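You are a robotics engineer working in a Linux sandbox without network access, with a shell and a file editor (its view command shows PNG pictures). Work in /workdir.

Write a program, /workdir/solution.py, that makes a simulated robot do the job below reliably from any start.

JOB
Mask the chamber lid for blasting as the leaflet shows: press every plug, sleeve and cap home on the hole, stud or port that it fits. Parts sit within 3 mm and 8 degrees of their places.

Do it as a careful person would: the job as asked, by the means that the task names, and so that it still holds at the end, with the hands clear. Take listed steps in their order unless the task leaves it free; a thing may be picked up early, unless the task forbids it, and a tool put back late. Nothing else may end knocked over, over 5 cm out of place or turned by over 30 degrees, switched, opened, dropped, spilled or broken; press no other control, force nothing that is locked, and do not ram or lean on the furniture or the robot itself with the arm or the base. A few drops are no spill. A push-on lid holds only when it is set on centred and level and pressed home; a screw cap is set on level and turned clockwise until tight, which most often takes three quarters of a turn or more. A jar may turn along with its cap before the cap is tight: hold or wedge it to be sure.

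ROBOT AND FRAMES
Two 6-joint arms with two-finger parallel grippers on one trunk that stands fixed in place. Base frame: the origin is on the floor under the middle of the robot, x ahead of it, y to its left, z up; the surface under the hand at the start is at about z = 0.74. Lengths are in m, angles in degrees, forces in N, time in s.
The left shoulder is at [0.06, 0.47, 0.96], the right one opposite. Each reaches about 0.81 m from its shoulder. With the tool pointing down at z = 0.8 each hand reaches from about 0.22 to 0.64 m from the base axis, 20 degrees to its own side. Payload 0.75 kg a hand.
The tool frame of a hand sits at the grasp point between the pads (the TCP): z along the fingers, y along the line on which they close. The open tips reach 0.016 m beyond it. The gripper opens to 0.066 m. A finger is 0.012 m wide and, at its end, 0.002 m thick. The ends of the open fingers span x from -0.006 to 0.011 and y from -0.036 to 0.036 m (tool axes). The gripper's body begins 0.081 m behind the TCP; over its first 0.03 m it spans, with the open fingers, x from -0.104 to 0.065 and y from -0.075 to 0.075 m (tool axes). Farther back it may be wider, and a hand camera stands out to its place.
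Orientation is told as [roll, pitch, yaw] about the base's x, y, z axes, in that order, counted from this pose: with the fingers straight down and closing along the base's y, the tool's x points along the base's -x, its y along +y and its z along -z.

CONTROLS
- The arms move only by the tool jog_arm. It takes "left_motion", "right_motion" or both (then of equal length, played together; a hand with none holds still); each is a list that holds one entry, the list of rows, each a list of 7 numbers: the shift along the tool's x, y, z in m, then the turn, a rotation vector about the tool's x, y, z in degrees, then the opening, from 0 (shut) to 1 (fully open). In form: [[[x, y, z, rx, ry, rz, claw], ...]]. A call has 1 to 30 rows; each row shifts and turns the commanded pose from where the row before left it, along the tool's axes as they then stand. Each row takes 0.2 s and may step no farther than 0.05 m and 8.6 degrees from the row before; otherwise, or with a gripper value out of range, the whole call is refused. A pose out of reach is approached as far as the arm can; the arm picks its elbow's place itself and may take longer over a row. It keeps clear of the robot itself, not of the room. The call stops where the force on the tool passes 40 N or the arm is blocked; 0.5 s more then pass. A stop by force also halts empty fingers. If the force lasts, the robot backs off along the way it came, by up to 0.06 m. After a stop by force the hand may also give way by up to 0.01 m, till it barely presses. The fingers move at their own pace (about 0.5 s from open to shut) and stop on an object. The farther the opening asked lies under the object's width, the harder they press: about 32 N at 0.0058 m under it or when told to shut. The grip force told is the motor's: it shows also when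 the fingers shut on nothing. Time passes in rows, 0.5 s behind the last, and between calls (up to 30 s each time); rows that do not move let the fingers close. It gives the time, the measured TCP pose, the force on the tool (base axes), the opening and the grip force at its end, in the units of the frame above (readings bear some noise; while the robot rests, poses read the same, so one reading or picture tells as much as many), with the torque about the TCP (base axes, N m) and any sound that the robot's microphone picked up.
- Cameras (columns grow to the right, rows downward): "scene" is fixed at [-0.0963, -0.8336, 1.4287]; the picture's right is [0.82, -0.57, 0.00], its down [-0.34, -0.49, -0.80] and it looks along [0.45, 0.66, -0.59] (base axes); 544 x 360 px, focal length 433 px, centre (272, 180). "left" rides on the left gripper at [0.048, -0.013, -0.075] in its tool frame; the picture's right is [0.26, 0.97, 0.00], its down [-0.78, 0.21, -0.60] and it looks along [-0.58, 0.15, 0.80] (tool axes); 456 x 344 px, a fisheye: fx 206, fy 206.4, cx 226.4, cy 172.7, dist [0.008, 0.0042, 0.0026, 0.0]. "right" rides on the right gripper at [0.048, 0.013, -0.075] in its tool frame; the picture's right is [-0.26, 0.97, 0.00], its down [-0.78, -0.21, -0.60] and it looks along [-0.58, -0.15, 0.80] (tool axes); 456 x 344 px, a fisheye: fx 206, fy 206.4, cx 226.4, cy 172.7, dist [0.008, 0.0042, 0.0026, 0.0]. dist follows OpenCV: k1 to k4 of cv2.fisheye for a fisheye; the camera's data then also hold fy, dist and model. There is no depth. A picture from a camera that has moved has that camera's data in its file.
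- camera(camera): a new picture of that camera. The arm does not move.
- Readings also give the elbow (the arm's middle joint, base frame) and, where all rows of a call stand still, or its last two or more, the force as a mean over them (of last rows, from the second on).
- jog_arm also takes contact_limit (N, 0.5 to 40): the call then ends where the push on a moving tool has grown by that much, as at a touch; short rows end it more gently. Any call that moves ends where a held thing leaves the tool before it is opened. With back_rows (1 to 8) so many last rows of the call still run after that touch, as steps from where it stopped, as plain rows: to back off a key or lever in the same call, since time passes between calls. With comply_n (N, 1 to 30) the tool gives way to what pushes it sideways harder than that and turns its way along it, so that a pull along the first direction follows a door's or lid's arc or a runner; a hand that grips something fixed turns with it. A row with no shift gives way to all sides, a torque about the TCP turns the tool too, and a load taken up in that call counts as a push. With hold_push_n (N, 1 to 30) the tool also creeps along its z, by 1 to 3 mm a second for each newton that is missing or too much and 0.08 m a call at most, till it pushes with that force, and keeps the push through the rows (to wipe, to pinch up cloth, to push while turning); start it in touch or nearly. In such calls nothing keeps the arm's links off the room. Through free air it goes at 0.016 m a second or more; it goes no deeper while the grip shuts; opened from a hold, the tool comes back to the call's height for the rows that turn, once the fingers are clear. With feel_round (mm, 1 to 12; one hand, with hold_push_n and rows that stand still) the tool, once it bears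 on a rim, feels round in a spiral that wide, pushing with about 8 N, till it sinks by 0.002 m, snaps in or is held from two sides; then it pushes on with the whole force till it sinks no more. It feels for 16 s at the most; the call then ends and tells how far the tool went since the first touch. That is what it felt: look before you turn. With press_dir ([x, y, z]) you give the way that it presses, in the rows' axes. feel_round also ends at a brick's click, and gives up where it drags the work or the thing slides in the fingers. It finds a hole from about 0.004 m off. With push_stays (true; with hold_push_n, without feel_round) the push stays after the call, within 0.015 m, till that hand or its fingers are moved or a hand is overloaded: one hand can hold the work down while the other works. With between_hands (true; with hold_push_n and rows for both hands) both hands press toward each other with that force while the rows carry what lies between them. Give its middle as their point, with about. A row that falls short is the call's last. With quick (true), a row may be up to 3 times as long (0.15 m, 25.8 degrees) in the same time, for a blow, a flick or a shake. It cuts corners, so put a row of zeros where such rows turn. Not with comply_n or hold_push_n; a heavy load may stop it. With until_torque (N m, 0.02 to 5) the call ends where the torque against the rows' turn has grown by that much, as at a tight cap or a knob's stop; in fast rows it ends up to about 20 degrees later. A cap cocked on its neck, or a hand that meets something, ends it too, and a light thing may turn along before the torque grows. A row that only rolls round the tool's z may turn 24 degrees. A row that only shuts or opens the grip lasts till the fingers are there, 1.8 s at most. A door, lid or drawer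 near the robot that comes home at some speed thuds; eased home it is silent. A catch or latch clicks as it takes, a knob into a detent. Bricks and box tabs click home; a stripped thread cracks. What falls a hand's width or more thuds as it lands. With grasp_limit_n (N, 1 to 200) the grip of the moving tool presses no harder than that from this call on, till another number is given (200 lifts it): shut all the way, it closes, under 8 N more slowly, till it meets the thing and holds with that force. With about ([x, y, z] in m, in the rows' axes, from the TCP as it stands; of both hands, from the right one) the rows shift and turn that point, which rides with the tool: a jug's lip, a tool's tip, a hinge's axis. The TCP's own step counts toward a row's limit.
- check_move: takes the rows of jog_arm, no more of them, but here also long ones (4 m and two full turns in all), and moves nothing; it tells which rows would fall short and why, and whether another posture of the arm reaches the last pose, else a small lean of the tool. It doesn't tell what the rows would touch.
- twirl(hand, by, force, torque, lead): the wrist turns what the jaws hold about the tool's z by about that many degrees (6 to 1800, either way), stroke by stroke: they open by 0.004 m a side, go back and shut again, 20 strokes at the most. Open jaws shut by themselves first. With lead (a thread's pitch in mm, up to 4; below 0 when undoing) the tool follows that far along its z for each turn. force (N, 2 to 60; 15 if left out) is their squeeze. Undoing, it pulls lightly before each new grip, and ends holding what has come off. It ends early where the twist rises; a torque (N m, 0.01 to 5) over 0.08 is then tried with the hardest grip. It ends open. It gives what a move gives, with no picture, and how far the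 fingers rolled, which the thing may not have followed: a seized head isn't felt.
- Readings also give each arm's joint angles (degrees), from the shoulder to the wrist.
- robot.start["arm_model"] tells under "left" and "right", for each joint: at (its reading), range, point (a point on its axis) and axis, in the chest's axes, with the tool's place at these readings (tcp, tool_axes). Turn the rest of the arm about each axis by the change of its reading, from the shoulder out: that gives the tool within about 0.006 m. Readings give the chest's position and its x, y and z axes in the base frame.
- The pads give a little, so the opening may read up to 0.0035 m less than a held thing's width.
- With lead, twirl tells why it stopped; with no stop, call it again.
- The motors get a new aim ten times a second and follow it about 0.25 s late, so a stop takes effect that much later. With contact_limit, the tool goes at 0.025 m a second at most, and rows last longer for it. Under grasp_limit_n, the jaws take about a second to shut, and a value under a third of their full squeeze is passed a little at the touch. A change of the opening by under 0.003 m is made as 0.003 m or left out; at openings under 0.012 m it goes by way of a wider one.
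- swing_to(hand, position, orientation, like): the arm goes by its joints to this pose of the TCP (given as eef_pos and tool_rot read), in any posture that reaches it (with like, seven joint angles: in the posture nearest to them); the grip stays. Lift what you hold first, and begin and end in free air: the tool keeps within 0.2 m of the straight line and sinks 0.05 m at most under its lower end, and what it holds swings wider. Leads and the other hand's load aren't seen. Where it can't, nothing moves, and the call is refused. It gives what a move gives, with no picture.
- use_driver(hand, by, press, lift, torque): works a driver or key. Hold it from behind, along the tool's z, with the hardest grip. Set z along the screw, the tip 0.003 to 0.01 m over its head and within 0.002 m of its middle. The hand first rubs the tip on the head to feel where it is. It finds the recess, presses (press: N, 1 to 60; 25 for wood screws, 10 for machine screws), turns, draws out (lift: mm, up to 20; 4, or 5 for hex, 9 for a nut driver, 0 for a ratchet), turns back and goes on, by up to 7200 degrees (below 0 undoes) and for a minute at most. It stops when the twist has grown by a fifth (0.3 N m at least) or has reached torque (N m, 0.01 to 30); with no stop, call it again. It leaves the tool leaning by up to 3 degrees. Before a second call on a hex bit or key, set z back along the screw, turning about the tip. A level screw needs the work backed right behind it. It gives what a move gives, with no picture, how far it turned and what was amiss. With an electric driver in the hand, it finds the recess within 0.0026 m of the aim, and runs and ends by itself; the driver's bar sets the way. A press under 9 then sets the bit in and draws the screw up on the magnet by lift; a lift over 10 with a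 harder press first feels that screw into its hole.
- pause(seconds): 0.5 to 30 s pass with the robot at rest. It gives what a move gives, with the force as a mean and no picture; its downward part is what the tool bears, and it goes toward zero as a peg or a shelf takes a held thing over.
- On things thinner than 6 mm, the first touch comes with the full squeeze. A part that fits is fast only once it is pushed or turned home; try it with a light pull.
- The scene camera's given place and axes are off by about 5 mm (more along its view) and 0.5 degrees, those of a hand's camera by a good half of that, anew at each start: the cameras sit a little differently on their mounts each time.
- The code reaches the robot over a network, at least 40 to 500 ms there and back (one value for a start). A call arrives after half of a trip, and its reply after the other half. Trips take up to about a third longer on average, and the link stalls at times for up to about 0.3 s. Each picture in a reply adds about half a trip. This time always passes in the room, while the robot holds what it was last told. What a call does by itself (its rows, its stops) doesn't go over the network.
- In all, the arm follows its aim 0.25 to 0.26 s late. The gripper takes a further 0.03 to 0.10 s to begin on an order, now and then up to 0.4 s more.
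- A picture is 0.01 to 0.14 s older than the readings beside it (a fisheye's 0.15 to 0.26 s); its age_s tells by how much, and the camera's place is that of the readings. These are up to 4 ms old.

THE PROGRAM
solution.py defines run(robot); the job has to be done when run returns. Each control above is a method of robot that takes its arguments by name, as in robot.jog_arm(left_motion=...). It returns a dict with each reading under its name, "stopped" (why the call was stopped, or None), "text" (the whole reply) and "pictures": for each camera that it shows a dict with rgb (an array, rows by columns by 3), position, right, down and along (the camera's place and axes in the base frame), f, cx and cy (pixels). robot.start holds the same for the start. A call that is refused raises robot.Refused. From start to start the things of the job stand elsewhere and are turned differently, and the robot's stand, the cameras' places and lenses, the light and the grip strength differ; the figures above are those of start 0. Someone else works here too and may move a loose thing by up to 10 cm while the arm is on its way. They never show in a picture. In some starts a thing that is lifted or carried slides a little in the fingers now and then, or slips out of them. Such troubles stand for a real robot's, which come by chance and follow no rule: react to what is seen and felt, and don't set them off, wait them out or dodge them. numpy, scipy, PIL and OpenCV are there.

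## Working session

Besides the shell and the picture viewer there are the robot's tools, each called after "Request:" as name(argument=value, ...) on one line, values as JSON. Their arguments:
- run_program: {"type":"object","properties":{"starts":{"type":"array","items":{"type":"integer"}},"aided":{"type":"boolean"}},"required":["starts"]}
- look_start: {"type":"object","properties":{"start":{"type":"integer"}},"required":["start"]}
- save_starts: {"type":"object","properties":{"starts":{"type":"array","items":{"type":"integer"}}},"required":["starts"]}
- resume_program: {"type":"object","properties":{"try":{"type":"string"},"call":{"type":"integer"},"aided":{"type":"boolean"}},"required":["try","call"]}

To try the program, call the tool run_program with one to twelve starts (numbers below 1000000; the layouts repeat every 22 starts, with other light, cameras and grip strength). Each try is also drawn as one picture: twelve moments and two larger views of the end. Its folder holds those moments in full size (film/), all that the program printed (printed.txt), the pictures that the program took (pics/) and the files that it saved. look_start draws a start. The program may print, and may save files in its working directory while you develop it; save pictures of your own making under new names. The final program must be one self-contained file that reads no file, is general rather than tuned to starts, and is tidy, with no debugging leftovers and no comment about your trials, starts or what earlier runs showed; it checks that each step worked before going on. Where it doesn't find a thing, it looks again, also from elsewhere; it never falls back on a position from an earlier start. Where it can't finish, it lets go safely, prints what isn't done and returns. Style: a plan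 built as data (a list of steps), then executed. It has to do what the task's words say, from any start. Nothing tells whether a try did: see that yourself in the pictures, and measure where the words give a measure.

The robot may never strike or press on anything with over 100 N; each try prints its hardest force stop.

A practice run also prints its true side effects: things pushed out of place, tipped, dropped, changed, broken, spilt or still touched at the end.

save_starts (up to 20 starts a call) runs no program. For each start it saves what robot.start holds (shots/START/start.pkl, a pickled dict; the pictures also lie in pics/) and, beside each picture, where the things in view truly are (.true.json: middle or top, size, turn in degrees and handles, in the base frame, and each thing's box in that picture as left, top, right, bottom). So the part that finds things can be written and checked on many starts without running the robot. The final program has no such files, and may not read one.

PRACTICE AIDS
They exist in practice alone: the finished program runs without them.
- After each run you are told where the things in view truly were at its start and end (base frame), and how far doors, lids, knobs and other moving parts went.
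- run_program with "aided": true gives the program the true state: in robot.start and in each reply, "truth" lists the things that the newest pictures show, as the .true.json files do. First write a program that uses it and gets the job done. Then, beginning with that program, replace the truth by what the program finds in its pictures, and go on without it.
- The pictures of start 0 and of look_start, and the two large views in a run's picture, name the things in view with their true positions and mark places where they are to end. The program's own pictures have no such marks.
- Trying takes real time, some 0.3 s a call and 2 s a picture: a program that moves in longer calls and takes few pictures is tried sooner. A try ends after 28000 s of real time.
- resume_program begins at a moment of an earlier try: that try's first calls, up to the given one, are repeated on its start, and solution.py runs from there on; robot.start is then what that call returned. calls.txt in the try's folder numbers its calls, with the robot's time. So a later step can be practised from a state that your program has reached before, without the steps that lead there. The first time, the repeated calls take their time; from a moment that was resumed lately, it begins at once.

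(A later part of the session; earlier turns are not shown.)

```bash
cd /workdir && cat src/45_world.py src/60_survey.py
```

```text
# ---------------------------------------------------------------- what lies on the bench

WORK_HALF_WIDTH = 0.56
END_FOR_END = frame(rot(np.pi * EY), 2 * SLEEVE.middle)
LID_MARKS = plate_marks(LID_HALF, LID_HEIGHT, 0.028)
WALL_MARKS = np.array([(x, y, height, weight / 80) for y in np.linspace(-0.18, 0.18, 40)
                       for x, height, weight in ((-0.008, 0, -1), (-0.02, 0, -1), (0, 0.012, 1), (0, 0.03, 1))])


@dataclass(eq=False)
class Part:
    """A loose part. `distance` is that of the nearest view of it, `hole` the seat that it stands in, if any.

    `hollow` is the evidence that a sleeve's open end is the one that its frame takes for it.
    """
    kind: Kind
    pose: np.ndarray
    distance: float
    hole: Seat = None
    hollow: float = 0.0
    failures: int = 0

    @property
    def middle(self):
        return apply(self.pose, self.kind.middle)

    @property
    def usual(self):
        """Whether the part rests in the commonest way of its kind."""
        return abs(self.pose[2, 2] - np.cos(self.kind.rests[0][1] * DEG)) < 0.2

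    def move(self, pose):
        """Takes a newly measured frame; a sleeve keeps what is known of its ends."""
        alike = pose[:3, 2] @ self.pose[:3, 2]
        self.pose = pose @ END_FOR_END if self.kind is SLEEVE and alike < 0 else pose
        self.hollow *= abs(alike) > 0.8


def cover(picture, kind, poses, slack):
    """For each pose, how well the part's silhouette covers its colour (1 at best) when slid by up to `slack`."""
    middle = apply(poses[0], kind.middle)
    scale = picture.focal[0] / picture.range_to(middle)
    margin, size = int(slack * scale) + 1, int(1.25 * np.linalg.norm(kind.half) * scale) + 4
    corner = picture.project(middle).round() - size
    pixels = corner + np.moveaxis(np.mgrid[-margin:2 * size + margin, -margin:2 * size + margin][::-1], 0, -1)
    seen = picture.shows(pixels)
    colour = (picture.sample(picture.score(kind.colour), pixels) * seen).astype(np.float32)
    found = []
    for pose in poses:
        mask = np.zeros((2 * size, 2 * size), np.uint8)
        for piece in kind.pieces:
            corners = (16 * (picture.project(apply(pose, piece)) - corner)).astype(np.int32)
            cv2.fillConvexPoly(mask, cv2.convexHull(corners), 1, shift=4)
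        halo = cv2.dilate(mask, np.ones((3, 3)), iterations=int(4 * MM * scale) + 1).astype(np.float32)
        both, own, near = (cv2.matchTemplate(image.astype(np.float32), shape.astype(np.float32), cv2.TM_CCORR)
                           for image, shape in ((colour, mask), (seen, mask), (colour, halo)))
        scores = both / np.maximum(own + near - both, 0.4 * mask.sum() + 1)
        row, column = np.unravel_index(scores.argmax(), scores.shape)
        found.append((float(scores.max()), picture.project(middle) + (column - margin, row - margin)))
    return found


def fit_lying(picture, kind, guess, reaches):
    """Fits a part that rests on something level; gives its frame and how well it agrees, from 0 to 1."""
    spread = spread_about(guess, frame(None, apply(guess, kind.middle)), (1, 1, 12), (6, 6, 1))
    pose, share = fit_part([picture], kind, guess, spread, reaches)
    return pose, min(share + 0.15, cover(picture, kind, [pose], 0)[0][0])


def recognise(picture, kind, pixel, level):
    """Tries every way for a part to lie at this pixel; gives the best frame and how well it agrees."""
    poses = []
    for rest in kind.rests:
        height = apply(kind.resting(rest, 0, np.zeros(3)), kind.middle)[2]
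        place = picture.on_level(pixel, level + height) - height * EZ
        turns = (0,) if kind.round and rest[1] % 180 == 0 else range(0, 360, 15)
        poses += [kind.resting(rest, turn * DEG, place) for turn in turns]
    fits = []
    for (_, centre), pose in sorted(zip(cover(picture, kind, poses, 7 * MM), poses), key=lambda item: -item[0][0])[:3]:
        middle = apply(pose, kind.middle)
        fits.append(fit_lying(picture, kind, shifted(pose, picture.on_level(centre, middle[2]) - middle), (4, 3, 2, 2)))
    return max(fits, key=lambda item: item[1])


class World:
    """All that is known of the lid, the things that stand round it and the loose parts."""

    def __init__(self, lid, leaflet):
        self.calibration = Calibration(lid)
        self.seats = lid_seats()
        self.leaflet = leaflet
        self.wall = []
        self.bars = []
        self.parts = []
        self.mat = np.zeros((0, 3))

    @property
    def lid(self):
        return self.calibration.lid()

    def loose(self, kind):
        return [part for part in self.parts if part.kind is kind]

    def fixtures(self):
        return [leaflet_solid(self.leaflet), *self.wall, *lid_solids(self.lid, self.seats),
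                *(post(bar, *half, 0, BAR_HEIGHT) for bar, half in self.bars)]

    def things(self, without=None):
        loose = [solid for part in self.parts if part is not without for solid in piece_solids(part.kind, part.pose)]
        return self.fixtures() + loose

    def space(self, without=None):
        return Space([BENCH, *self.things(without)])

    def free_spots(self, without=None):
        """Roomy places on the mat: one handy for each arm, and one that both arms reach."""
        room = np.minimum(Space(self.things(without)).distance(self.mat + 6 * MM * EZ), 0.08)
        room -= 0.03 * np.linalg.norm(self.mat - self.lid[:3, 3], axis=1)
        reach = np.array([np.linalg.norm((self.mat - SHOULDER[side])[:, :2], axis=1) for side in SIDES])
        return [self.mat[np.argmax(room - drawback)]
                for drawback in (*(0.15 * abs(reach - 0.44)), 0.6 * np.maximum(reach.max(0) - 0.54, 0))]

    def read_lid(self, arm, picture):
        """Improves the calibration by this picture; gives the lid's frame as the picture shows it, or None."""
        guess, spread = self.calibration.expect(arm.side, arm.q)
        doubt = np.sqrt(np.trace(spread[3:, 3:]) + 0.01 * np.trace(spread[:3, :3]))
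        reaches = (14, 10, 7, 5, 3, 2)[0 if doubt > 12 * MM else 1 if doubt > 2 * MM else 3:]
        if doubt > 12 * MM:
            turns = rotvec(self.lid[:3, :3])[2] + np.arange(-10, 11, 2) * DEG
            foot, _ = spot([picture], LID_MARKS, self.lid[:2, 3], (0.06, 0.06), turns, 0.003)
            guess = inverse(picture.pose) @ shifted(foot, LID_HEIGHT * EZ)
        edges = lid_edges(self.seats)
        clear = ~Space(lid_solids(np.eye(4), self.seats)[2:]).blocks(inverse(guess)[:3, 3], edges[0], -1 * MM)
        T, information, share = fit_lid(picture, [column[clear] for column in edges], guess, 4 * spread, reaches)
        if share < (0.42 if doubt > 4 * MM else 0.3):
            return None
        self.calibration.add(arm.side, arm.q, T, information)
        picture.pose = self.calibration.camera(arm.side, arm.q)
        return picture.pose @ T

    def read_fixtures(self, pictures):
        """Finds the mat, the leaflet, the wall and the two bars."""
        grid = apply(self.lid, np.moveaxis(np.mgrid[-0.3:0.2:0.01, -0.5:0.5:0.01, 0:1], 0, -1)[:, :, 0]) * [1, 1, 0]
        mat = (mosaic(pictures, grid + BENCH_Z * EZ) < -0.3).astype(np.uint8)
        mat = cv2.erode(cv2.morphologyEx(cv2.medianBlur(mat, 3), cv2.MORPH_CLOSE, np.ones((9, 9))), np.ones((11, 11)))
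        self.mat = grid[mat > 0] + BENCH_Z * EZ
        turn = rotvec(self.lid[:3, :3])[2]
        self.leaflet, _ = spot(pictures, leaflet_marks(), self.leaflet[:2, 3], (0.06, 0.08),
                               turn + np.arange(-16, 17) * DEG, 0.003)
        wall, score = spot(pictures, WALL_MARKS, apply(self.lid, [0.33, 0.25, 0])[:2], (0.17, 0),
                           turn + np.arange(-10, 11) * DEG)
        self.wall = [post(wall @ frame(None, 0.1 * EX), 0.105, 1.5, 0, 0.6)] * (score > 0.9)
        for half, sense in zip(BARS_HALF, (1, -1)):
            bar, score = spot(pictures, plate_marks(half, BAR_HEIGHT, 0.012), apply(self.lid, [-0.05, sense * 0.31, 0])[:2],
                              (0.16, 0.14), np.arange(-90, 90, 2) * DEG, 0.002)
            self.bars += [(bar, half)] * (score > 1.1)

    def read_parts(self, picture, on_lid=False):
        """Adds the parts that this picture shows, refits those that it shows better, and drops those gone."""
        fixtures, eye = Space(self.fixtures()), picture.pose[:3, 3]
        level, bounds = (self.lid[2, 3], LID_HALF + 0.03) if on_lid else (BENCH_Z, (1, WORK_HALF_WIDTH))
        self.parts = [part for part in self.parts if not self._is_gone(picture, part)]
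        for kind in KINDS:
            pixels = np.argwhere((picture.score(kind.colour) > 0.5) & (picture.hidden == 0))[:, ::-1]
            places = picture.on_level(pixels, level + 6 * MM)
            near = (picture.range_to(places) < 0.42) & (abs(apply(inverse(self.lid), places)[:, :2]) < bounds).all(1)
            pixels = pixels[near][on_lid | ~fixtures.blocks(eye, places[near], 1.5 * MM)]
            mask = np.zeros_like(picture.hidden)
            mask[pixels[:, 1], pixels[:, 0]] = 1
            count, labels, stats, centres = cv2.connectedComponentsWithStats(
                cv2.morphologyEx(mask, cv2.MORPH_OPEN, np.ones((3, 3))))
            small, middling, large = np.sort(2 * kind.half)
            low, high = HUES.get(kind.colour, (-np.inf, np.inf))
            for k in range(1, count):
                place = picture.on_level(centres[k], level + 8 * MM)
                area = stats[k, cv2.CC_STAT_AREA] * (picture.range_to(place) / picture.focal[0]) ** 2
                if (0.3 * small * middling < area < 2.6 * middling * large
                        and low < np.percentile(hue_of(picture.smooth[labels == k]), 12) < high):
                    (self._take_in_on_lid if on_lid else self._take_in)(picture, kind, centres[k], place)

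    def _is_gone(self, picture, part):
        pixels = picture.project(part.middle + 0.4 * (apply(part.pose, part.kind.points[::7]) - part.middle))
        return (not part.hole and picture.range_to(part.middle) < 0.3 and picture.shows(pixels).all()
                and not self.space(part).blocks(picture.pose[:3, 3], part.middle, 3 * MM)
                and picture.sample(picture.score(part.kind.colour), pixels[None]).max() < 0.3)

    def _take_in(self, picture, kind, pixel, place):
        distance, size, eye = picture.range_to(place), np.linalg.norm(kind.half), picture.pose[:3, 3]
        if any(part.kind is kind and np.linalg.norm(part.middle - place) < size / 2 and part.distance < distance
               for part in self.parts):
            return
        pose, quality = recognise(picture, kind, pixel, BENCH_Z)
        fixtures, points, middle = Space(self.fixtures()), apply(pose, kind.points), apply(pose, kind.middle)
        whole = (picture.shows(picture.project(points)) & ~fixtures.blocks(eye, points)).mean()
        ring = np.r_[middle[:2], BENCH_Z] + circle(size + 12 * MM, 24)
        ring = picture.project(ring[~fixtures.blocks(eye, ring, 2 * MM)])
        on_mat = (picture.sample(picture.paleness[0], ring[None])[0] < -0.3)[picture.shows(ring)] if len(ring) else []
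        if quality < 0.62 or whole < 0.7 or fixtures.distance(points).min() < -3 * MM:
            return
        if len(on_mat) < 4 or on_mat.mean() < 0.5:
            return
        if kind is SLEEVE and (len(on_mat) < 8 or on_mat.mean() < 0.72 or whole < 0.9):
            return
        found = Part(kind, pose, distance + 0.5 * max(0.85 - quality, 0) + 0.6 * (1 - whole))
        found.distance += 0.06 * (not found.usual)
        self._list(found)

    def _take_in_on_lid(self, picture, kind, pixel, place):
        if kind is SLEEVE:
            return
        options = []
        for seat in self.seats:
            pose = self.lid @ seat.home @ frame(None, 2 * MM * EZ)
            middle = apply(pose, kind.proud.middle)
            if seat.takes(kind) and np.linalg.norm(picture.on_level(pixel, middle[2]) - middle) < 9 * MM:
                if seat.filled:
                    return
                options.append((pose, fit_lying(picture, kind.proud, pose, (4, 3, 2, 2))[1] + 0.1, seat))
        options.append((*recognise(picture, kind, pixel, self.lid[2, 3]), None))
        pose, quality, hole = max(options, key=lambda option: option[1])
        found = Part(kind, pose, picture.range_to(place), hole)
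        if quality > 0.62 and (hole or (abs(apply(inverse(self.lid), found.middle)[:2]) < LID_HALF).all()):
            self._list(found)

    def _list(self, found):
        twins = [part for part in self.parts if part.kind is found.kind
                 and np.linalg.norm(part.middle - found.middle) < 1.1 * np.linalg.norm(part.kind.half)]
        if not twins:
            self.parts.append(found)
        elif found.distance < twins[0].distance and not twins[0].hole:
            twins[0].move(found.pose)
            twins[0].distance, twins[0].hole = found.distance, found.hole


# ---------------------------------------------------------------- looking round

class Trouble(Exception):
    """A step did not work."""


class Lookout:
    """Moves the hands' cameras round the bench and keeps the world up to date."""

    def __init__(self, robot):
        self.robot = robot
        self.chance = np.random.default_rng(0)
        self.pictures = [Picture(data, (0.5 if name == "scene" else 4) * DEG)
                         for name, data in robot.start["pictures"].items()]
        turns = np.arange(-24, 25, 2) * DEG
        foot, _ = spot(self.pictures, LID_MARKS, (0.5, 0), (0.25, 0.5), turns)
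        leaflet, _ = spot(self.pictures, leaflet_marks(), foot[:2, 3] + (0.15, 0), (0.15, 0.55), turns)
        self.world = World(shifted(foot, LID_HEIGHT * EZ), leaflet)
        self.arms = {side: Arm(robot, side, self.world.calibration) for side in SIDES}

    def use(self, side):
        """Parks the other arm and gives this one."""
        for arm in self.arms.values():
            if arm.side != side and not arm.parked:
                arm.go(PARKED, self.world.space())
        return self.arms[side]

    def view(self, target, distances, dislike, sides=SIDES):
        """Takes a picture of a point from the viewpoint that is least awkward and least disliked."""
        space, options = self.world.space(), []
        for side, (rank, distance) in itertools.product(sides, enumerate(distances)):
            arm = self.arms[side]
            q, ways, costs = arm.viewpoints(space, target, distance)
            costs += rank + dislike(q, ways) + 0.15 * np.linalg.norm(q - arm.q, axis=1)
            options += [(costs[k], side, q[k]) for k in np.argsort(costs)[:3]]
        for _, side, q in sorted(options, key=lambda option: option[0])[:4]:
            arm = self.use(side)
            arm.claw = 1.0
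            if arm.go(q, space, still=1):
                return arm, arm.look()
        return None, None

    def slantness(self, q, ways):
        """A dislike of slant views, a little different each time."""
        return 3 * (1 - ways[:, 2]) + 0.6 * self.chance.random(len(q))

    def calibrate(self, side):
        """Looks at the lid in postures as different as may be, which shows how the arm truly stands."""
        postures, taken = [], 0

        def sameness(q, ways):
            apart = [np.linalg.norm((q - other)[:, 3:] * [1, 1.5, 0.5], axis=1) for other in postures]
            return 4 * np.exp(-np.min(apart, 0) / (40 * DEG)) if apart else 3 * (1 - ways[:, 2])

        for _ in range(12):
            distances = (0.19, 0.24, 0.3, 0.36) if taken else (0.26, 0.32, 0.38)
            arm, picture = self.view(self.world.lid[:3, 3], distances, sameness, [side])
            if arm is None:
                break
            postures.append(arm.q)
            if self.world.read_lid(arm, picture) is not None:
                self.pictures.append(picture)
                taken += 1
            if taken == 6:
                break
        for picture in self.pictures[3:]:
            picture.pose = self.world.calibration.camera(*picture.taken)
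        if taken < 3:
            raise Trouble(f"the {side} hand's camera does not find the lid")

    def sweep(self, side=None):
        """Yields new pictures of those parts of the bench that the pictures so far show badly."""
        world, given_up = self.world, []
        grid = apply(world.lid, [(x, y, 8 * MM - LID_HEIGHT) for x in np.arange(-0.24, 0.25, 0.03)
                                 for y in np.arange(-0.51, 0.52, 0.03)])
        fixtures = Space(world.fixtures())
        grid = grid[(fixtures.distance(grid) > 8 * MM) & (grid[:, 0] > 0.22) & (grid[:, 0] < 0.76)]
        grid = grid[~fixtures.blocks(grid + 0.4 * EZ, grid)]
        if side:
            grid = grid[(grid[:, 1] - world.lid[1, 3] / 2) * np.sign(SHOULDER[side][1]) > 0]
        while True:
            unseen = np.ones(len(grid), bool)
            for picture in self.pictures:
                around = picture.project(grid[:, None] + circle(0.02, 4))
                unseen &= ~((picture.range_to(grid) < 0.33) & picture.shows(around).all(1) & (picture.doubt < DEG)
                            & ~fixtures.blocks(picture.pose[:3, 3], grid, 4 * MM))
            for place in given_up:
                unseen &= np.linalg.norm(grid - place, axis=1) > 0.08
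            if unseen.sum() < 3:
                return
            left = grid[unseen]
            target = left[np.exp(-((left[:, None] - left) ** 2).sum(2) / 0.12 ** 2).sum(1).argmax()]
            given_up.append(target)
            arm, picture = self.view(target, (0.22, 0.29), self.slantness, [side] if side else SIDES)
            if arm:
                self.pictures.append(picture)
                yield picture

    def survey(self):
        for side in SIDES:
            self.calibrate(side)
            list(self.sweep(side))
        list(self.sweep())
        self.world.calibration.pin()
        self.world.read_fixtures(self.pictures)
        for picture in self.pictures[3:]:
            self.world.read_parts(picture)

    def view_from_above(self, place):
        return self.view(place, (0.18, 0.23, 0.29), self.slantness)[1]

    def review(self, place):
        """Looks at a place afresh, and forgets the doubtful parts that don't show there."""
        picture = self.view_from_above(place)
        if picture:
            self.world.read_parts(picture)
            if (abs(apply(inverse(self.world.lid), place)[:2]) < LID_HALF + 0.04).all():
                self.world.read_parts(picture, on_lid=True)
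        self.world.parts = [part for part in self.world.parts if np.isfinite(part.distance)]

    def search(self, kind):
        """Looks for a part of this kind on the lid, then over the whole bench."""
        self.pictures = []
        for place in apply(self.world.lid, [0.07 * EY, -0.07 * EY]):
            if not self.world.loose(kind):
                self.review(place)
        pictures = self.sweep()
        while not self.world.loose(kind):
            picture = next(pictures, None)
            if picture is None:
                raise Trouble(f"no loose {kind.name} is to be seen")
            self.world.read_parts(picture)

    def check_ends(self, sleeve):
        """Looks at a lying sleeve's ends in turn till it is clear which of them is open."""
        for sense in (1, -1, 1, -1):
            if abs(sleeve.hollow) > 1.5:
                break
            inward = sense * sleeve.pose[:3, 2]
            _, picture = self.view(sleeve.middle, (0.14, 0.18),
                                   lambda q, ways: 8 * (1 + ways @ inward) + self.chance.random(len(q)))
            if not picture or not self.in_sight(sleeve, picture):
                continue
            self.refit(sleeve, [picture])
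            for sign, end in ((1, sleeve.pose), (-1, sleeve.pose @ END_FOR_END)):
                darkness = bore_darkness(picture, end)
                if darkness is not None and not self.world.space(sleeve).blocks(picture.pose[:3, 3], end[:3, 3], 2 * MM):
                    sleeve.hollow += sign * (2 if darkness > 0.22 else -1 if darkness < 0.08 else 0)
        if sleeve.hollow < 0:
            sleeve.pose, sleeve.hollow = sleeve.pose @ END_FOR_END, -sleeve.hollow

    def in_sight(self, part, picture):
        """Masks what stands before a part in a picture; tells whether enough of the part is left."""
        kind = part.kind.proud if part.hole else part.kind
        picture.screen(Space(self.world.things(part)), apply(part.pose, kind.middle), np.linalg.norm(kind.half))
        return picture.shows(picture.project(apply(part.pose, kind.points))).mean() > 0.4

    def refit(self, part, pictures):
        """Measures a part anew in close pictures; gives the turn about the upright and the shift that this makes."""
        kind = part.kind.proud if part.hole else part.kind
        spread = spread_about(part.pose, frame(None, part.middle), (1.5, 1.5, 10), (5, 5, 1))
        start = part.pose
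        if len(pictures) == 1:
            (_, centre), = cover(pictures[0], kind, [start], 10 * MM)
            middle = apply(start, kind.middle)
            start = shifted(start, pictures[0].on_level(centre, middle[2]) - middle)
        pose, share = max((fit_part(pictures, kind, guess, spread, (7, 5, 3, 2, 2)) for guess in (part.pose, start)),
                          key=lambda fit: fit[1])
        if share < 0.55 or cover(pictures[-1], kind, [pose], 0)[0][0] < 0.45:
            part.distance, part.hole = np.inf, None
            raise Trouble(f"a {kind.name} is not as it was seen")
        change = spun(EZ, rotvec(pose[:3, :3] @ part.pose[:3, :3].T)[2])
        change = shifted(change, apply(pose, kind.hold * EZ) - apply(change @ part.pose, kind.hold * EZ))
        part.pose = change @ part.pose
        return change
```

```bash
cd /workdir
awk '/== left stud/,0' runs/026_start110/say.txt | head -70; echo; awk '/== slot/,/== left upright/' runs/026_start113/say.txt | head -50; cat src/50_planner.py
```

```text
== left stud 718 t 1725.2
  check_ends 718
  refit 720 0.74 [1.9, 3.1, -1.1] 3
  refit 723 0.97 [-3.4, -1.2, -1.6] 0
  refit 726 0.76 [4.8, 3.1, -0.5] 0
  bore 726 0.02
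  refit 728 0.97 [-5.0, -3.5, 0.1] 0
  check_ends 728
  refit 731 0.8 [5.5, 2.1, 0.1] 0
  refit 734 1.0 [-5.7, -1.0, -0.4] 0
  refit 736 0.77 [5.5, 2.4, -0.2] 0
  bore 736 0.0
  refit 738 0.97 [-5.5, -2.7, 0.3] 0
  check_ends 738
  refit 740 0.76 [5.2, 2.7, -0.2] 0
  bore 740 0.0
  refit 743 0.95 [-5.4, -3.4, -0.8] 0
  refit 746 0.78 [6.1, 4.1, 0.2] 0
  bore 746 0.03
  refit 749 0.96 [-6.3, -4.1, -0.6] 0
  check_ends 749
  refit 752 0.77 [6.9, 4.4, -0.0] 0
  bore 752 0.0
  refit 754 1.0 [-6.4, -3.6, 0.8] 0
  refit 756 0.78 [5.5, 2.8, 0.3] 0
  bore 756 0.01
  refit 758 0.97 [-5.3, -3.0, 0.7] 0
  check_ends 758
  refit 761 0.77 [5.9, 1.6, 0.3] 0
  refit 764 1.0 [-5.7, -2.1, -0.2] 0
  refit 767 0.79 [5.6, 2.3, -0.2] 0
  refit 770 0.97 [-5.9, -1.9, -0.6] 0
  check_ends 770
  refit 773 0.76 [5.3, 3.4, -0.2] 0
  bore 773 0.0
  refit 776 1.0 [-5.1, -2.6, 0.6] 0
  refit 779 0.78 [5.3, 2.3, -0.1] -1
  bore 779 0.0
  refit 782 1.0 [-5.2, -2.5, 0.4] 0
  check_ends 782
  refit 785 0.81 [5.4, 1.0, 0.1] 0
  refit 788 0.96 [-5.7, -1.9, -0.2] 0
  refit 791 0.76 [5.1, 3.2, -0.2] 0
  bore 791 0.0
  refit 793 0.94 [-4.9, -3.7, -0.6] 0
  check_ends 793
  refit 796 0.77 [6.0, 2.8, 0.3] 0
  refit 799 0.95 [-6.1, -2.2, 0.1] 0
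  refit 802 0.8 [6.1, 2.0, 0.3] 0
  refit 805 0.97 [-6.2, -2.5, -0.3] 1
  check_ends 805
  refit 807 0.78 [5.5, 4.0, -0.1] 0
  bore 807 0.02
  refit 810 0.95 [-5.5, -3.7, -0.0] 0
  refit 813 0.77 [5.5, 3.7, 0.4] 0
  bore 813 0.01
  refit 815 1.0 [-5.4, -2.8, -0.3] 0
  check_ends 815
  refit 817 0.78 [5.4, 2.8, 0.1] 0
  bore 817 0.0
  refit 820 0.92 [-6.0, -3.9, -1.1] 0
  refit 823 0.77 [6.9, 4.3, -0.2] 0
  bore 823 0.02
  refit 825 0.96 [-6.6, -4.4, 0.3] 0
  check_ends 825
  refit 827 0.76 [6.2, 4.2, 0.2] 0
  bore 827 0.0
  refit 830 0.97 [-5.9, -3.9, 0.3] 0
  refit 833 0.86 [6.3, 2.3, 0.3] 0
LATE

== slot 481 t 1162.4
 route 481 [-126.9, 77.4] 9.1 ['r b-85 l18 w25>bench', 'r b60 l46 w25>seat'] 1s
  refit 483 0.96 [0.5, 0.4, 0.6] 0
  refit 485 0.97 [0.0, 0.1, 0.0] 0
  !! TROUBLE 494 take the jaws missed a slot plug
  recover 494
  review 495
   now [0, 0, 0, 1, 2, 2]
 route 497 [-125.6, 80.4] 10.5 ['r b85 l20 w25>bench', 'r b60 l46 w25>seat'] 1s
  refit 500 0.96 [-0.8, 0.0, 0.2] 0
  refit 502 0.91 [0.3, -0.1, 0.3] 0
   STOPPED 510 take stopped in row 2 (right hand): the force on the tool passed its limit at 40 N (the readings are from after the stop); the commanded pose is now the measured one
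  !! TROUBLE 512 take the jaws missed a slot plug
  recover 512
  review 513
   now [0, 0, 0, 1, 2, 2]
 route 515 [-125.5, 85.2] 10.9 ['r b85 l20 w25>bench', 'r b60 l46 w25>seat'] 1s
 fetch 515 orange [-125.5, 85.2]
  refit 517 0.88 [-0.0, -0.2, -0.6] 0
  rough 1.0 right lean 0 slope 0 open 53
  refit 520 0.88 [-0.0, 0.0, 0.6] 0
  refit 522 0.81 [-0.1, -0.1, 0.6] 0
  took 525 42.9
  put_aside 525
  put_down 525
  review 531
   now [0, 0, 0, 1, 2, 2]
 route 533 [-170.2, 118.2] 7.9 ['r b65 l40 w25>seat'] 1s
  refit 536 0.98 [-0.2, -0.4, -0.8] -1
  refit 538 0.85 [0.3, 0.0, 0.5] 1
  !! TROUBLE 547 take the jaws missed a slot plug
  recover 547
  review 548
   now [0, 0, 0, 1, 2, 2]
 route 550 [-191.5, 110.8] 2.5 ['r b-25 l33 w25>seat'] 0s
  refit 553 0.98 [-0.1, -0.4, -0.7] 0
  refit 555 0.93 [-0.0, -0.0, 0.1] 0
  took 559 25.1
  held 560 0.99 tip [1.8, 0.2, -0.8] turn [-0.4, -0.1, 0.2]
  held 562 0.84 tip [0.4, 0.3, -0.8] turn [0.0, -0.3, -0.0]
  held 564 0.86 tip [0.5, 0.2, -0.6] turn [-0.1, 0.5, 0.0]
  lined 569 [-0.4, -0.3, 10.2] tilt 1 F [0, 0, -2] lean 24 lid [-0.1, -0.2, 0.2]
    bear 571 6 0.0 [-0.1, 1.0, 7.0] tilt 0 F [-1, 1, 5]
    bear 572 5 1.5 [0.0, 0.3, 6.8] tilt 0 F [2, -1, 3]
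    bear 573 6 2.5 [-0.3, 0.0, 5.9] tilt 0 F [2, 1, 1]
    bear 574 11 1.2 [-0.1, -0.1, 5.1] tilt 1 F [4, 1, 6]
  enter 575 True [0.1, 0.5, 4.2] tilt 0 F [-5, -3, 13]
    bear 576 9 0.0 [0.0, 0.4, 4.1] tilt 0 F [-3, -1, 10]
    bear 577 13 0.0 [0.0, 0.3, 4.2] tilt 0 F [2, 1, 10]
    bear 578 16 0.0 [0.1, 0.3, 2.9] tilt 0 F [4, 2, 10]


# ---------------------------------------------------------------- choosing grips and regrasps

JAW_SLACK = 10 * MM
HOVER = 35 * MM
SNUG = 3 * MM
PRESS_ROOM = 25 * MM
HOP_COST = 2.0


@dataclass(eq=False)
class Grips:
    """Ways to hold a part: the tool's frames in the part's, the widths between the pads, and the drawbacks."""
    frames: np.ndarray
    widths: np.ndarray
    costs: np.ndarray


@functools.cache
def grips_for(kind):
    """Grips across the part's last piece that keep the pads off its flange, and end to end on long round parts."""
    found, half = [], kind.pieces[-1].max(0)
    flange = Space(piece_solids(kind, np.eye(4))[1:2]) if len(kind.pieces) > 1 else None

    def pads(depth):
        return TOOL_DOWN @ frame(None, [-PAD_MIDDLE, 0, depth - FINGER_TIP])

    for spin, width in ((0, 2 * half[1]), (90 * DEG, 2 * half[0]))[:1 if kind.round else 2]:
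        for pitch, (depth, cost) in itertools.product(np.arange(-150, 151, 5) * DEG, ((5 * MM, 0), (2.5 * MM, 0.25))):
            G = shifted(spun(EZ, spin) @ spun(EY, pitch) @ pads(depth), kind.hold * EZ)
            if flange is None or flange.distance(apply(G, finger_skins(width)[:4])).min() > 0.4 * MM:
                found.append((G, width, cost + 0.25 * (pitch > 0) + 0.6 * (abs(pitch) > 60 * DEG and depth < 4 * MM)))
    if kind.round and kind.half[2] > kind.half[0]:
        for sense, (depth, cost) in itertools.product((1, -1), ((4 * MM, 2.5), (2 * MM, 3.5))):
            found.append((shifted(spun(EX, sense * 90 * DEG) @ pads(depth), kind.middle), 2 * kind.half[2], cost))
    return Grips(*(np.array(column) for column in zip(*found)))


@functools.cache
def thumbs_for(kind):
    """Ways to set an edge of the shut fingertips on the middle of a part's top."""
    found = []
    for spin, pitch in itertools.product((0,) if kind.round else range(0, 180, 30), range(-50, 51, 10)):
        edge = frame(None, [FINGER[0, 2 if pitch < 0 else 1], 0, FINGER_TIP])
        G = shifted(spun(EZ, spin * DEG) @ spun(EY, pitch * DEG) @ TOOL_DOWN @ inverse(edge), kind.top)
        found += [(G, -JAW_SLACK, (pitch / 60) ** 2)] * (pitch != 0)
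    return Grips(*(np.array(column) for column in zip(*found)))


def strain(q):
    """How awkward these joint angles are: near the end of the reach, near a straight wrist or near a limit."""
    return ((np.maximum(80 * DEG - q[..., 2], 0) / (50 * DEG)) ** 2
            + (np.maximum(32 * DEG - q[..., 4], 0) / (16 * DEG)) ** 2
            + (np.maximum(abs(q[..., 3::2]) - 135 * DEG, 0) ** 2).sum(-1) / (25 * DEG) ** 2)


class Station:
    """A place where a part rests or is to rest, with all the frames of the part that will do as well."""

    def __init__(self, kind, pose, seat=None, cost=0.0, skews=(0,)):
        self.kind, self.pose, self.seat, self.cost = kind, pose, seat, cost
        self.up = pose[:3, 2] if seat else EZ
        turns = spun(EZ, np.arange(0, 360, 10 if kind.round else 180) * DEG)
        pivot = frame(None, apply(pose, kind.hold * EZ))
        self.frames = np.vstack([pivot @ spun(EZ, skew * DEG) @ inverse(pivot) @ pose @ turns for skew in skews])
        self.drawbacks = np.repeat([(skew / 16) ** 2 for skew in skews], len(turns))
        self.tables = None

    def holds(self, arm, space, grips, lenient=False):
        """For each grip, the cost of the best way to have it here (or inf), and the part's frame then."""
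        tools = self.frames @ grips.frames[:, None]
        lean = np.arccos(np.clip(-tools[..., 2, 2], -1, 1))
        slope = np.arcsin(np.minimum(abs(tools[..., :3, 1] @ self.up), 1))
        g, f = np.nonzero((lean < (74 if lenient else 66) * DEG) & (slope < 23 * DEG))
        q = arm.joints(tools[g, f])
        above = arm.joints(hover_over(tools[g, f], self.up))
        reached = abs(above - q).max(1) < 45 * DEG
        g, f, q = g[reached], f[reached], q[reached]
        gap = np.zeros(len(g))
        for width in np.unique(grips.widths):
            same = grips.widths[g] == width
            gap[same] = space.arm_gap(arm.side, q[same] + arm.offsets, width + JAW_SLACK, SNUG)
        cramped = np.isnan(arm.joints(shifted(tools[g, f], -PRESS_ROOM * self.up))[:, 0]) & (self.seat is not None)
        costs = np.full(lean.shape, np.inf)
        costs[g, f] = ((lean[g, f] / (55 * DEG)) ** 2 + (slope[g, f] / (14 * DEG)) ** 2 + strain(q) + 1.5 * cramped
                       + self.drawbacks[f] + np.where(gap > -3 * MM * lenient, (1 - gap / SNUG) ** 2, np.inf))
        return costs.min(1), self.frames[costs.argmin(1)]


def hover_over(tools, up):
    """Tool frames above these, and drawn back a little along the fingers."""
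    return shifted(tools, HOVER * up - 0.01 * (tools[..., :3, 2] - (tools[..., :3, 2] @ up)[..., None] * up))


@dataclass
class Hop:
    """One arm takes the part, in one grip, from `pose` to a station."""
    side: str
    grip: np.ndarray
    width: float
    pose: np.ndarray
    target: Station


def find_route(arms, space, start, goal, stops, whims):
    """The cheapest chain of hops from one station to another by way of any of the stops, and its cost.

    `whims` are further costs for each arm and grip.
    """
    grips, stations = grips_for(start.kind), [start, goal, *stops]
    for station in stations:
        station.tables = station.tables or [station.holds(arms[side], space, grips) for side in SIDES]
    tables = [station.tables for station in stations]
    costs = np.array([[cost for cost, _ in table] for table in tables])
    both = (costs[:, None] + costs[None] + grips.costs + whims).reshape(len(stations), len(stations), -1)
    hop_costs = both.min(2) + HOP_COST + [station.cost for station in stations]
    totals, before = dijkstra(hop_costs, indices=0, return_predecessors=True)
    route, at = [], 1
    while before[at] >= 0:
        side, g = np.unravel_index(both[before[at], at].argmin(), costs.shape[1:])
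        route.insert(0, Hop(SIDES[side], grips.frames[g], grips.widths[g], tables[before[at]][side][1][g], stations[at]))
        at = before[at]
    return route, totals[1]


def rough_grip(arms, space, part):
    """The best way, however askew, shallow or off centre, to get hold of a part that lies awkwardly.

    Gives its cost, the arm's side, the tool's frame and the opening to come with.
    """
    kind, options = part.kind, [(np.inf, None, None, None)]
    yaw, slope, pitch = (a.ravel() * DEG for a in np.meshgrid(np.arange(0, 360, 5), np.arange(-24, 25, 6), np.arange(-57, 58, 3)))
    turns = spun(EZ, yaw) @ spun(EX, slope) @ spun(EY, pitch) @ TOOL_DOWN
    along = abs(turns[:, :3, 1] @ part.pose[:3, :3])
    pinches = [(along[:, k], kind.half[k], kind.middle, 1.0) for k in range(2 * kind.round, 3)]
    if kind.round:
        pinches.append((np.hypot(along[:, 0], along[:, 1]), kind.half[0], kind.hold * EZ, 0.0))
    for (cosine, half, centre, cost), rise, aside in itertools.product(pinches, (0, 2.5, 5), (0, -11, 11, -22, 22)):
        opening = 2 * (half + abs(aside) * MM) + JAW_SLACK
        costs = (cost + (rise / 3) ** 2 + (aside / 16) ** 2 + (half * np.tan(slope) / (3.5 * MM)) ** 2
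                 + (half / (4 * MM)) ** 2 * (1 / np.maximum(cosine, 0.01) ** 2 - 1) + (pitch / (60 * DEG)) ** 2)
        use = np.flatnonzero((costs < 7) & (opening < FULL_OPENING + 3 * MM))
        tools = shifted(turns[use] @ frame(None, [-PAD_MIDDLE, 0, 2.5 * MM - FINGER_TIP]), apply(part.pose, centre)
                        + rise * MM * EZ + aside * MM * unit(turns[use, :3, 1] * [1, 1, 0]))
        for side, arm in arms.items():
            q = arm.joints(tools)
            good = np.flatnonzero(abs(arm.joints(hover_over(tools, EZ)) - q).max(1) < 45 * DEG)
            good = good[costs[use][good] < min(option[0] for option in options)]
            gap = space.arm_gap(side, q[good] + arm.offsets, min(opening, FULL_OPENING), SNUG)
            totals = np.where(gap > -2.5 * MM, costs[use][good] + 0.4 * strain(q[good]) + 1.5 * (1 - gap / SNUG) ** 2, np.inf)
            if len(good):
                options.append((totals.min(), side, tools[good[totals.argmin()]], min(opening, FULL_OPENING)))
    return min(options, key=lambda option: option[0])
```

```bash
cd /workdir && cat src/25_parts.py; cat t24.py t21.py
```

```text
# ---------------------------------------------------------------- the parts
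# A part's frame: z up as it sits on the lid, origin where the mouth of its seat then lies.

def turned(*rings):
    """Corner points of a convex body of revolution, given as (height, radius) in mm."""
    return np.vstack([circle(radius * MM, 40, z * MM) for z, radius in rings])


def boxed(*layers):
    """Corner points of a convex stack of rectangles, given as (height, half x, half y) in mm."""
    return np.array([[sx * x, sy * y, z] for z, x, y in layers for sx in (1, -1) for sy in (1, -1)]) * MM


def plug(tip, stem, flange, head):
    return [turned((-11, tip), (-6, stem), (0, stem)), turned((0, flange), (2.8, flange)),
            turned((2.8, head), (18.2, head), (18.9, head - 0.7))]


def cup(radius, height):
    return [turned((0, radius), (height - 0.7, radius), (height, radius - 0.7))]


@dataclass(eq=False)
class Kind:
    """A kind of part. The pads take its last piece at the height `hold`.

    `rests` are the turns (degrees about x and y) in which it can lie. It meets its seat `entry` above home
    and finds its way in from `play` to the side.
    """
    name: str
    colour: str
    pieces: list
    hold: float
    rests: tuple
    entry: float
    play: float
    round: bool = True

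    def __post_init__(self):
        self.points = np.vstack(self.pieces)
        self.middle = (self.points.min(0) + self.points.max(0)) / 2
        self.half = self.points.max(0) - self.middle
        self.tip, self.top = (self.middle + sense * self.half[2] * EZ for sense in (-1, 1))

    @property
    def proud(self):
        """The same kind without the stem that a hole hides."""
        return replace(self, pieces=self.pieces[-2:])

    def resting(self, rest, yaw, place):
        """The part's frame as it lies in this way with its middle over a place on a level top."""
        T = spun(EZ, yaw) @ spun(EX, rest[0] * DEG) @ spun(EY, rest[1] * DEG)
        return shifted(T, place - np.r_[apply(T, self.middle)[:2], apply(T, self.points)[:, 2].min()])


SMALL_PLUG = Kind("small plug", "green", plug(1.75, 3.0, 7.5, 6.0), 11 * MM, ((0, 95.5), (0, 180)), 11 * MM, 1.8 * MM)
LARGE_PLUG = Kind("large plug", "blue", plug(3.75, 5.05, 9.5, 8.0), 11 * MM, ((0, 95.5), (0, 180)), 11 * MM, 2.0 * MM)
SLEEVE = Kind("sleeve", "white", cup(7.1, 26.1), 17 * MM, ((0, 90), (0, 0)), 22 * MM, 2.2 * MM)
SLOT_PLUG = Kind("slot plug", "orange", [boxed((-9.2, 4.9, 16.9), (-7, 5.6, 18), (0, 5.6, 18)),
                                         boxed((0, 9.6, 21.8), (2.8, 9.6, 21.8)),
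                                         boxed((2.8, 5.2, 12.9), (16.7, 5.2, 12.9))],
                 10.5 * MM, ((0, 106), (0, 59), (0, 0), (0, 180), (65, 0), (123, 0)), 9 * MM, 1.5 * MM, round=False)
WIDE_CAP = Kind("wide cap", "red", cup(23.5, 14), 7 * MM, ((0, 0), (0, 90)), 7.5 * MM, 2.0 * MM)
NARROW_CAP = Kind("narrow cap", "yellow", cup(18.5, 14), 7 * MM, ((0, 0), (0, 90)), 7.5 * MM, 2.0 * MM)
KINDS = (SMALL_PLUG, LARGE_PLUG, SLEEVE, SLOT_PLUG, WIDE_CAP, NARROW_CAP)


def hull_edges(flat):
    """Indices of a convex hull's corners in their order, and the outward normals of the edges from them."""
    order = cv2.convexHull(flat.astype(np.float32), returnPoints=False).ravel()
    along = np.roll(flat[order], -1, 0) - flat[order]
    return order, unit(along[:, ::-1] * [1, -1])


def outline(pieces, T, spacing=1.0 * MM):
    """Points of the silhouette of convex pieces whose frame in the camera's is T, and the way out at each."""
    aimed = frame(turn_onto(T[:3, 3], EZ)) @ T

    def flatten(points):
        seen = apply(aimed, points)
        return seen[:, :2] / seen[:, 2:] * aimed[2, 3]

    hulls = [(piece, flat, *hull_edges(flat)) for piece, flat in ((p, flatten(p)) for p in pieces)]
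    points, ways = [], []
    for piece, flat, order, normals in hulls:
        loop = np.r_[order, order[0]]
        length = np.r_[0, np.cumsum(np.linalg.norm(np.diff(flat[loop], axis=0), axis=1))]
        at = np.arange(spacing / 2, length[-1], spacing)
        own = np.stack([np.interp(at, length, piece[loop, k]) for k in range(3)], 1)
        edge, before, after = (np.searchsorted(length, (at + d) % length[-1]) - 1 for d in (0, -spacing, spacing))
        keep = (normals[before] * normals[after]).sum(1) > 0.5
        probe = flatten(own) + 0.5 * spacing * normals[edge]
        for other, other_flat, other_order, other_normals in hulls:
            if other is not piece:
                depth = ((probe[:, None] - other_flat[other_order]) * other_normals).sum(2).max(1)
                keep &= depth > 0.3 * spacing
        points.append(own[keep])
        ways.append(np.c_[normals[edge], np.zeros(len(at))][keep] @ aimed[:3, :3])
    return np.vstack(points), np.vstack(ways)


HUES = {"red": (-1, 0.13), "orange": (0.13, 0.6), "yellow": (0.6, 2)}


def hue_of(rgb):
    """From 0 for red to 1 for yellow."""
    return (rgb[..., 1] - rgb[..., 2]) / np.maximum(rgb[..., 0] - rgb[..., 2], 10)


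def colour_score(rgb, colour):
    """From 0 to 1: how much these pixels have the colour of that kind of part."""
    r, g, b = np.moveaxis(rgb, -1, 0)
    top = rgb.max(-1) + 12

    def ramp(value, low, high):
        return np.clip((value - low) / (high - low), 0, 1)

    if colour == "green":
        return ramp((g - np.maximum(r, b)) / top, 0.04, 0.3)
    if colour == "blue":
        depth = (b - g) / top
        mat = np.median(np.r_[depth[((b - r) / top > 0.25) & (depth < 0.32)], [0.2] * 500])
        return ramp(depth, mat + 0.08, mat + 0.25)
    if colour == "white":
        return ramp(rgb.min(-1) / top, 0.55, 0.75) * ramp(top, 70, 110)
    hue, (low, high) = hue_of(rgb), HUES[colour]
    glare = 0.5 * ramp(r, 225, 245)
    return ramp((r - b) / top, 0.1, 0.4) * ramp(hue, low - 0.1, low) * ramp(high + glare - hue, -0.2, -0.1)


def part_edges(picture, colour, pixels, normals, reach):
    """Offsets along the normals at which the part gives way to something else, and which are sound."""
    steps = np.arange(-reach - 2.5, reach + 2.51, 0.5)
    line = pixels[:, None] + steps[:, None] * normals[:, None]
    rgb = picture.sample(picture.smooth, line)
    own = np.maximum(picture.sample(picture.score(colour), line), 0.45 * np.clip((39 - rgb.max(2)) / 25, 0, 1))
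    contrast = np.linalg.norm(rgb[:, 3:-6] - rgb[:, 6:-3], axis=2)
    strength = np.sqrt(contrast) * np.maximum(own[:, :-9] + own[:, 1:-8] - own[:, 8:-1] - own[:, 9:], 0) / 2
    steps = steps[4:-5] + 0.25
    best = (strength * np.exp(-0.25 * (steps / reach) ** 2)).argmax(1)
    offsets, sound = steps[best], strength[np.arange(len(best)), best] > 1.4
    steps = np.arange(-1.5, 1.51, 0.25)
    for _ in range(2):
        line = pixels[:, None] + (offsets[:, None] + steps)[..., None] * normals[:, None]
        profile = picture.sample(picture.sharp, line) ** GAMMA
        inner, outer = profile[:, :2].mean(1), profile[:, -2:].mean(1)
        share = ((profile - outer[:, None]) * (inner - outer)[:, None]).sum(2)
        share /= ((inner - outer) ** 2).sum(1)[:, None] + 1e-9
        crossing = steps[0] + 0.25 * (np.clip(2 * share - 0.5, 0, 1).sum(1) - 0.5)
        offsets = offsets + crossing
    return offsets, sound & (abs(crossing) < 0.4) & picture.shows(pixels + offsets[:, None] * normals)


def spread_about(T, pivot, turns, shifts):
    """Covariance of a twist of T, given spreads (degrees, mm) about and along the axes of another frame."""
    D = inverse(T) @ pivot
    R, lever = D[:3, :3], np.cross(np.eye(3), D[:3, 3])
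    A = np.block([[R, np.zeros((3, 3))], [lever @ R, R]]) * np.r_[np.array(turns) * DEG, np.array(shifts) * MM]
    return A @ A.T


def fit_part(pictures, kind, guess, spread, reaches=(6, 4, 3, 2, 2)):
    """Fits a part's outline in pictures, starting from `guess`, whose covariance is `spread`.

    Gives the part's frame and the share of its visible outline that agrees.
    """
    prior, pose = np.linalg.inv(spread), guess
    for reach in reaches:
        slopes, misses, visible = [], [], 0
        for picture in pictures:
            T = inverse(picture.pose) @ pose
            points, ways = outline(kind.pieces, T)
            pixels = picture.pixel(apply(T, points))
            normals = unit(picture.pixel(apply(T, points + 1e-4 * ways)) - pixels)
            offsets, sound = part_edges(picture, kind.colour, pixels, normals, reach)
            clear = picture.shows(pixels)
            slopes.append(edge_slopes(picture, T, points, normals)[sound & clear])
            misses.append(offsets[sound & clear])
            visible += clear.sum()
        J, offsets = np.vstack(slopes), np.concatenate(misses)
        drift, step = untwist(inverse(guess) @ pose), np.zeros(6)
        for scale in (reach, reach / 2, reach / 4):
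            weights = 1 / (1 + ((offsets - J @ step) / scale) ** 2) ** 2 / max(0.5, reach / 4) ** 2
            step = np.linalg.solve(J.T @ (J * weights[:, None]) + prior, J.T @ (weights * offsets) - prior @ drift)
        pose = pose @ twist(step)
    return pose, (abs(offsets - J @ step) < 0.7).sum() / max(visible, 25 * len(pictures))


def bore_darkness(picture, end):
    """How much darker than the lip below it the middle of a sleeve's end is: near 0 if that end is closed.

    `end` lies in that face with z into the sleeve. Gives None where the picture does not show the face well.
    """
    eye = apply(inverse(end), picture.pose[:3, 3])
    up, across = np.mgrid[10:-15:-0.5, -2:2.1:0.5] * MM
    pixels = picture.project(apply(end @ spun(EZ, np.arctan2(eye[1], eye[0])), np.stack([up, across, 0 * up], -1)))
    if unit(eye)[2] > -0.25 or not picture.shows(pixels).all():
        return None
    red, _, blue = cv2.GaussianBlur(picture.sample(picture.sharp, pixels), (0, 0), 2).mean(1).T
    behind = min(red[-4:].sum() / (blue[-4:].sum() + 1), 0.6)
    white = np.maximum(red - behind * blue, 0)[:-8] / (1 - behind)
    return float(((white - np.minimum.accumulate(white)) / (white + 15)).max())
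from dev import *
run=sys.argv[1]; L=load(run); ims=[]
for n in map(int,sys.argv[2:]):
    l=L[n-1]; p=pic_of(l); im=cv2.resize(p.rgb[...,::-1],None,fx=1.3,fy=1.3,interpolation=cv2.INTER_CUBIC)
    if 'held' in l:
        k=next(k for k in KINDS if k.name==l['held'][0]); T=inverse(p.pose)@p.tool@l['held'][2]; im=dots(p,p.pixel(apply(T,outline(k.pieces,T,2*MM)[0])),1.3,im,(0,255,0),.7)
    cv2.putText(im,str(n),(5,20),0,.7,(0,255,255),2); ims.append(im)
while len(ims)%3: ims.append(0*ims[0])
cv2.imwrite('tmp/a.png',np.vstack([np.hstack(ims[i:i+3]) for i in range(0,len(ims),3)]))
from dev import *
L=load(sys.argv[1]); a,b=int(sys.argv[2]),int(sys.argv[3])
cal=Calibration(np.eye(4)); held=None
for n,l in enumerate(L[:b]):
    if l['kind']=='cam':
        cal.x=l['x']
        if 'held' in l: held=l['held'][1]
        if n>=a: print(n+1,'cam',l['tag'])
        continue
    if n<a: continue
    h=l['h']; r=l['r']; q=np.array(r[h+'_joint angles'])[[0,1,3,4,5,6]]*DEG*JOINT_SENSE[h]
    T=inverse(cal.lid())@cal.tool(h,q); P=T@held if held is not None else T
    print(n+1,l['tag'][:8],l['kind'][:3],len(l['k'][h+'_motion'][0]) if l['kind']=='jog_arm' else '',round(r['clock'],1),np.round(P[:3,3]/MM,1),'F',np.round(r[h+'_ft_force']),'M',r[h+'_moment'],'o',round(r[h+'_opening']/MM,1),r[h+'_grasp_force'],[x for x in r['text'].split('\n') if 'heard' in x],r['stopped'] or '')
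```

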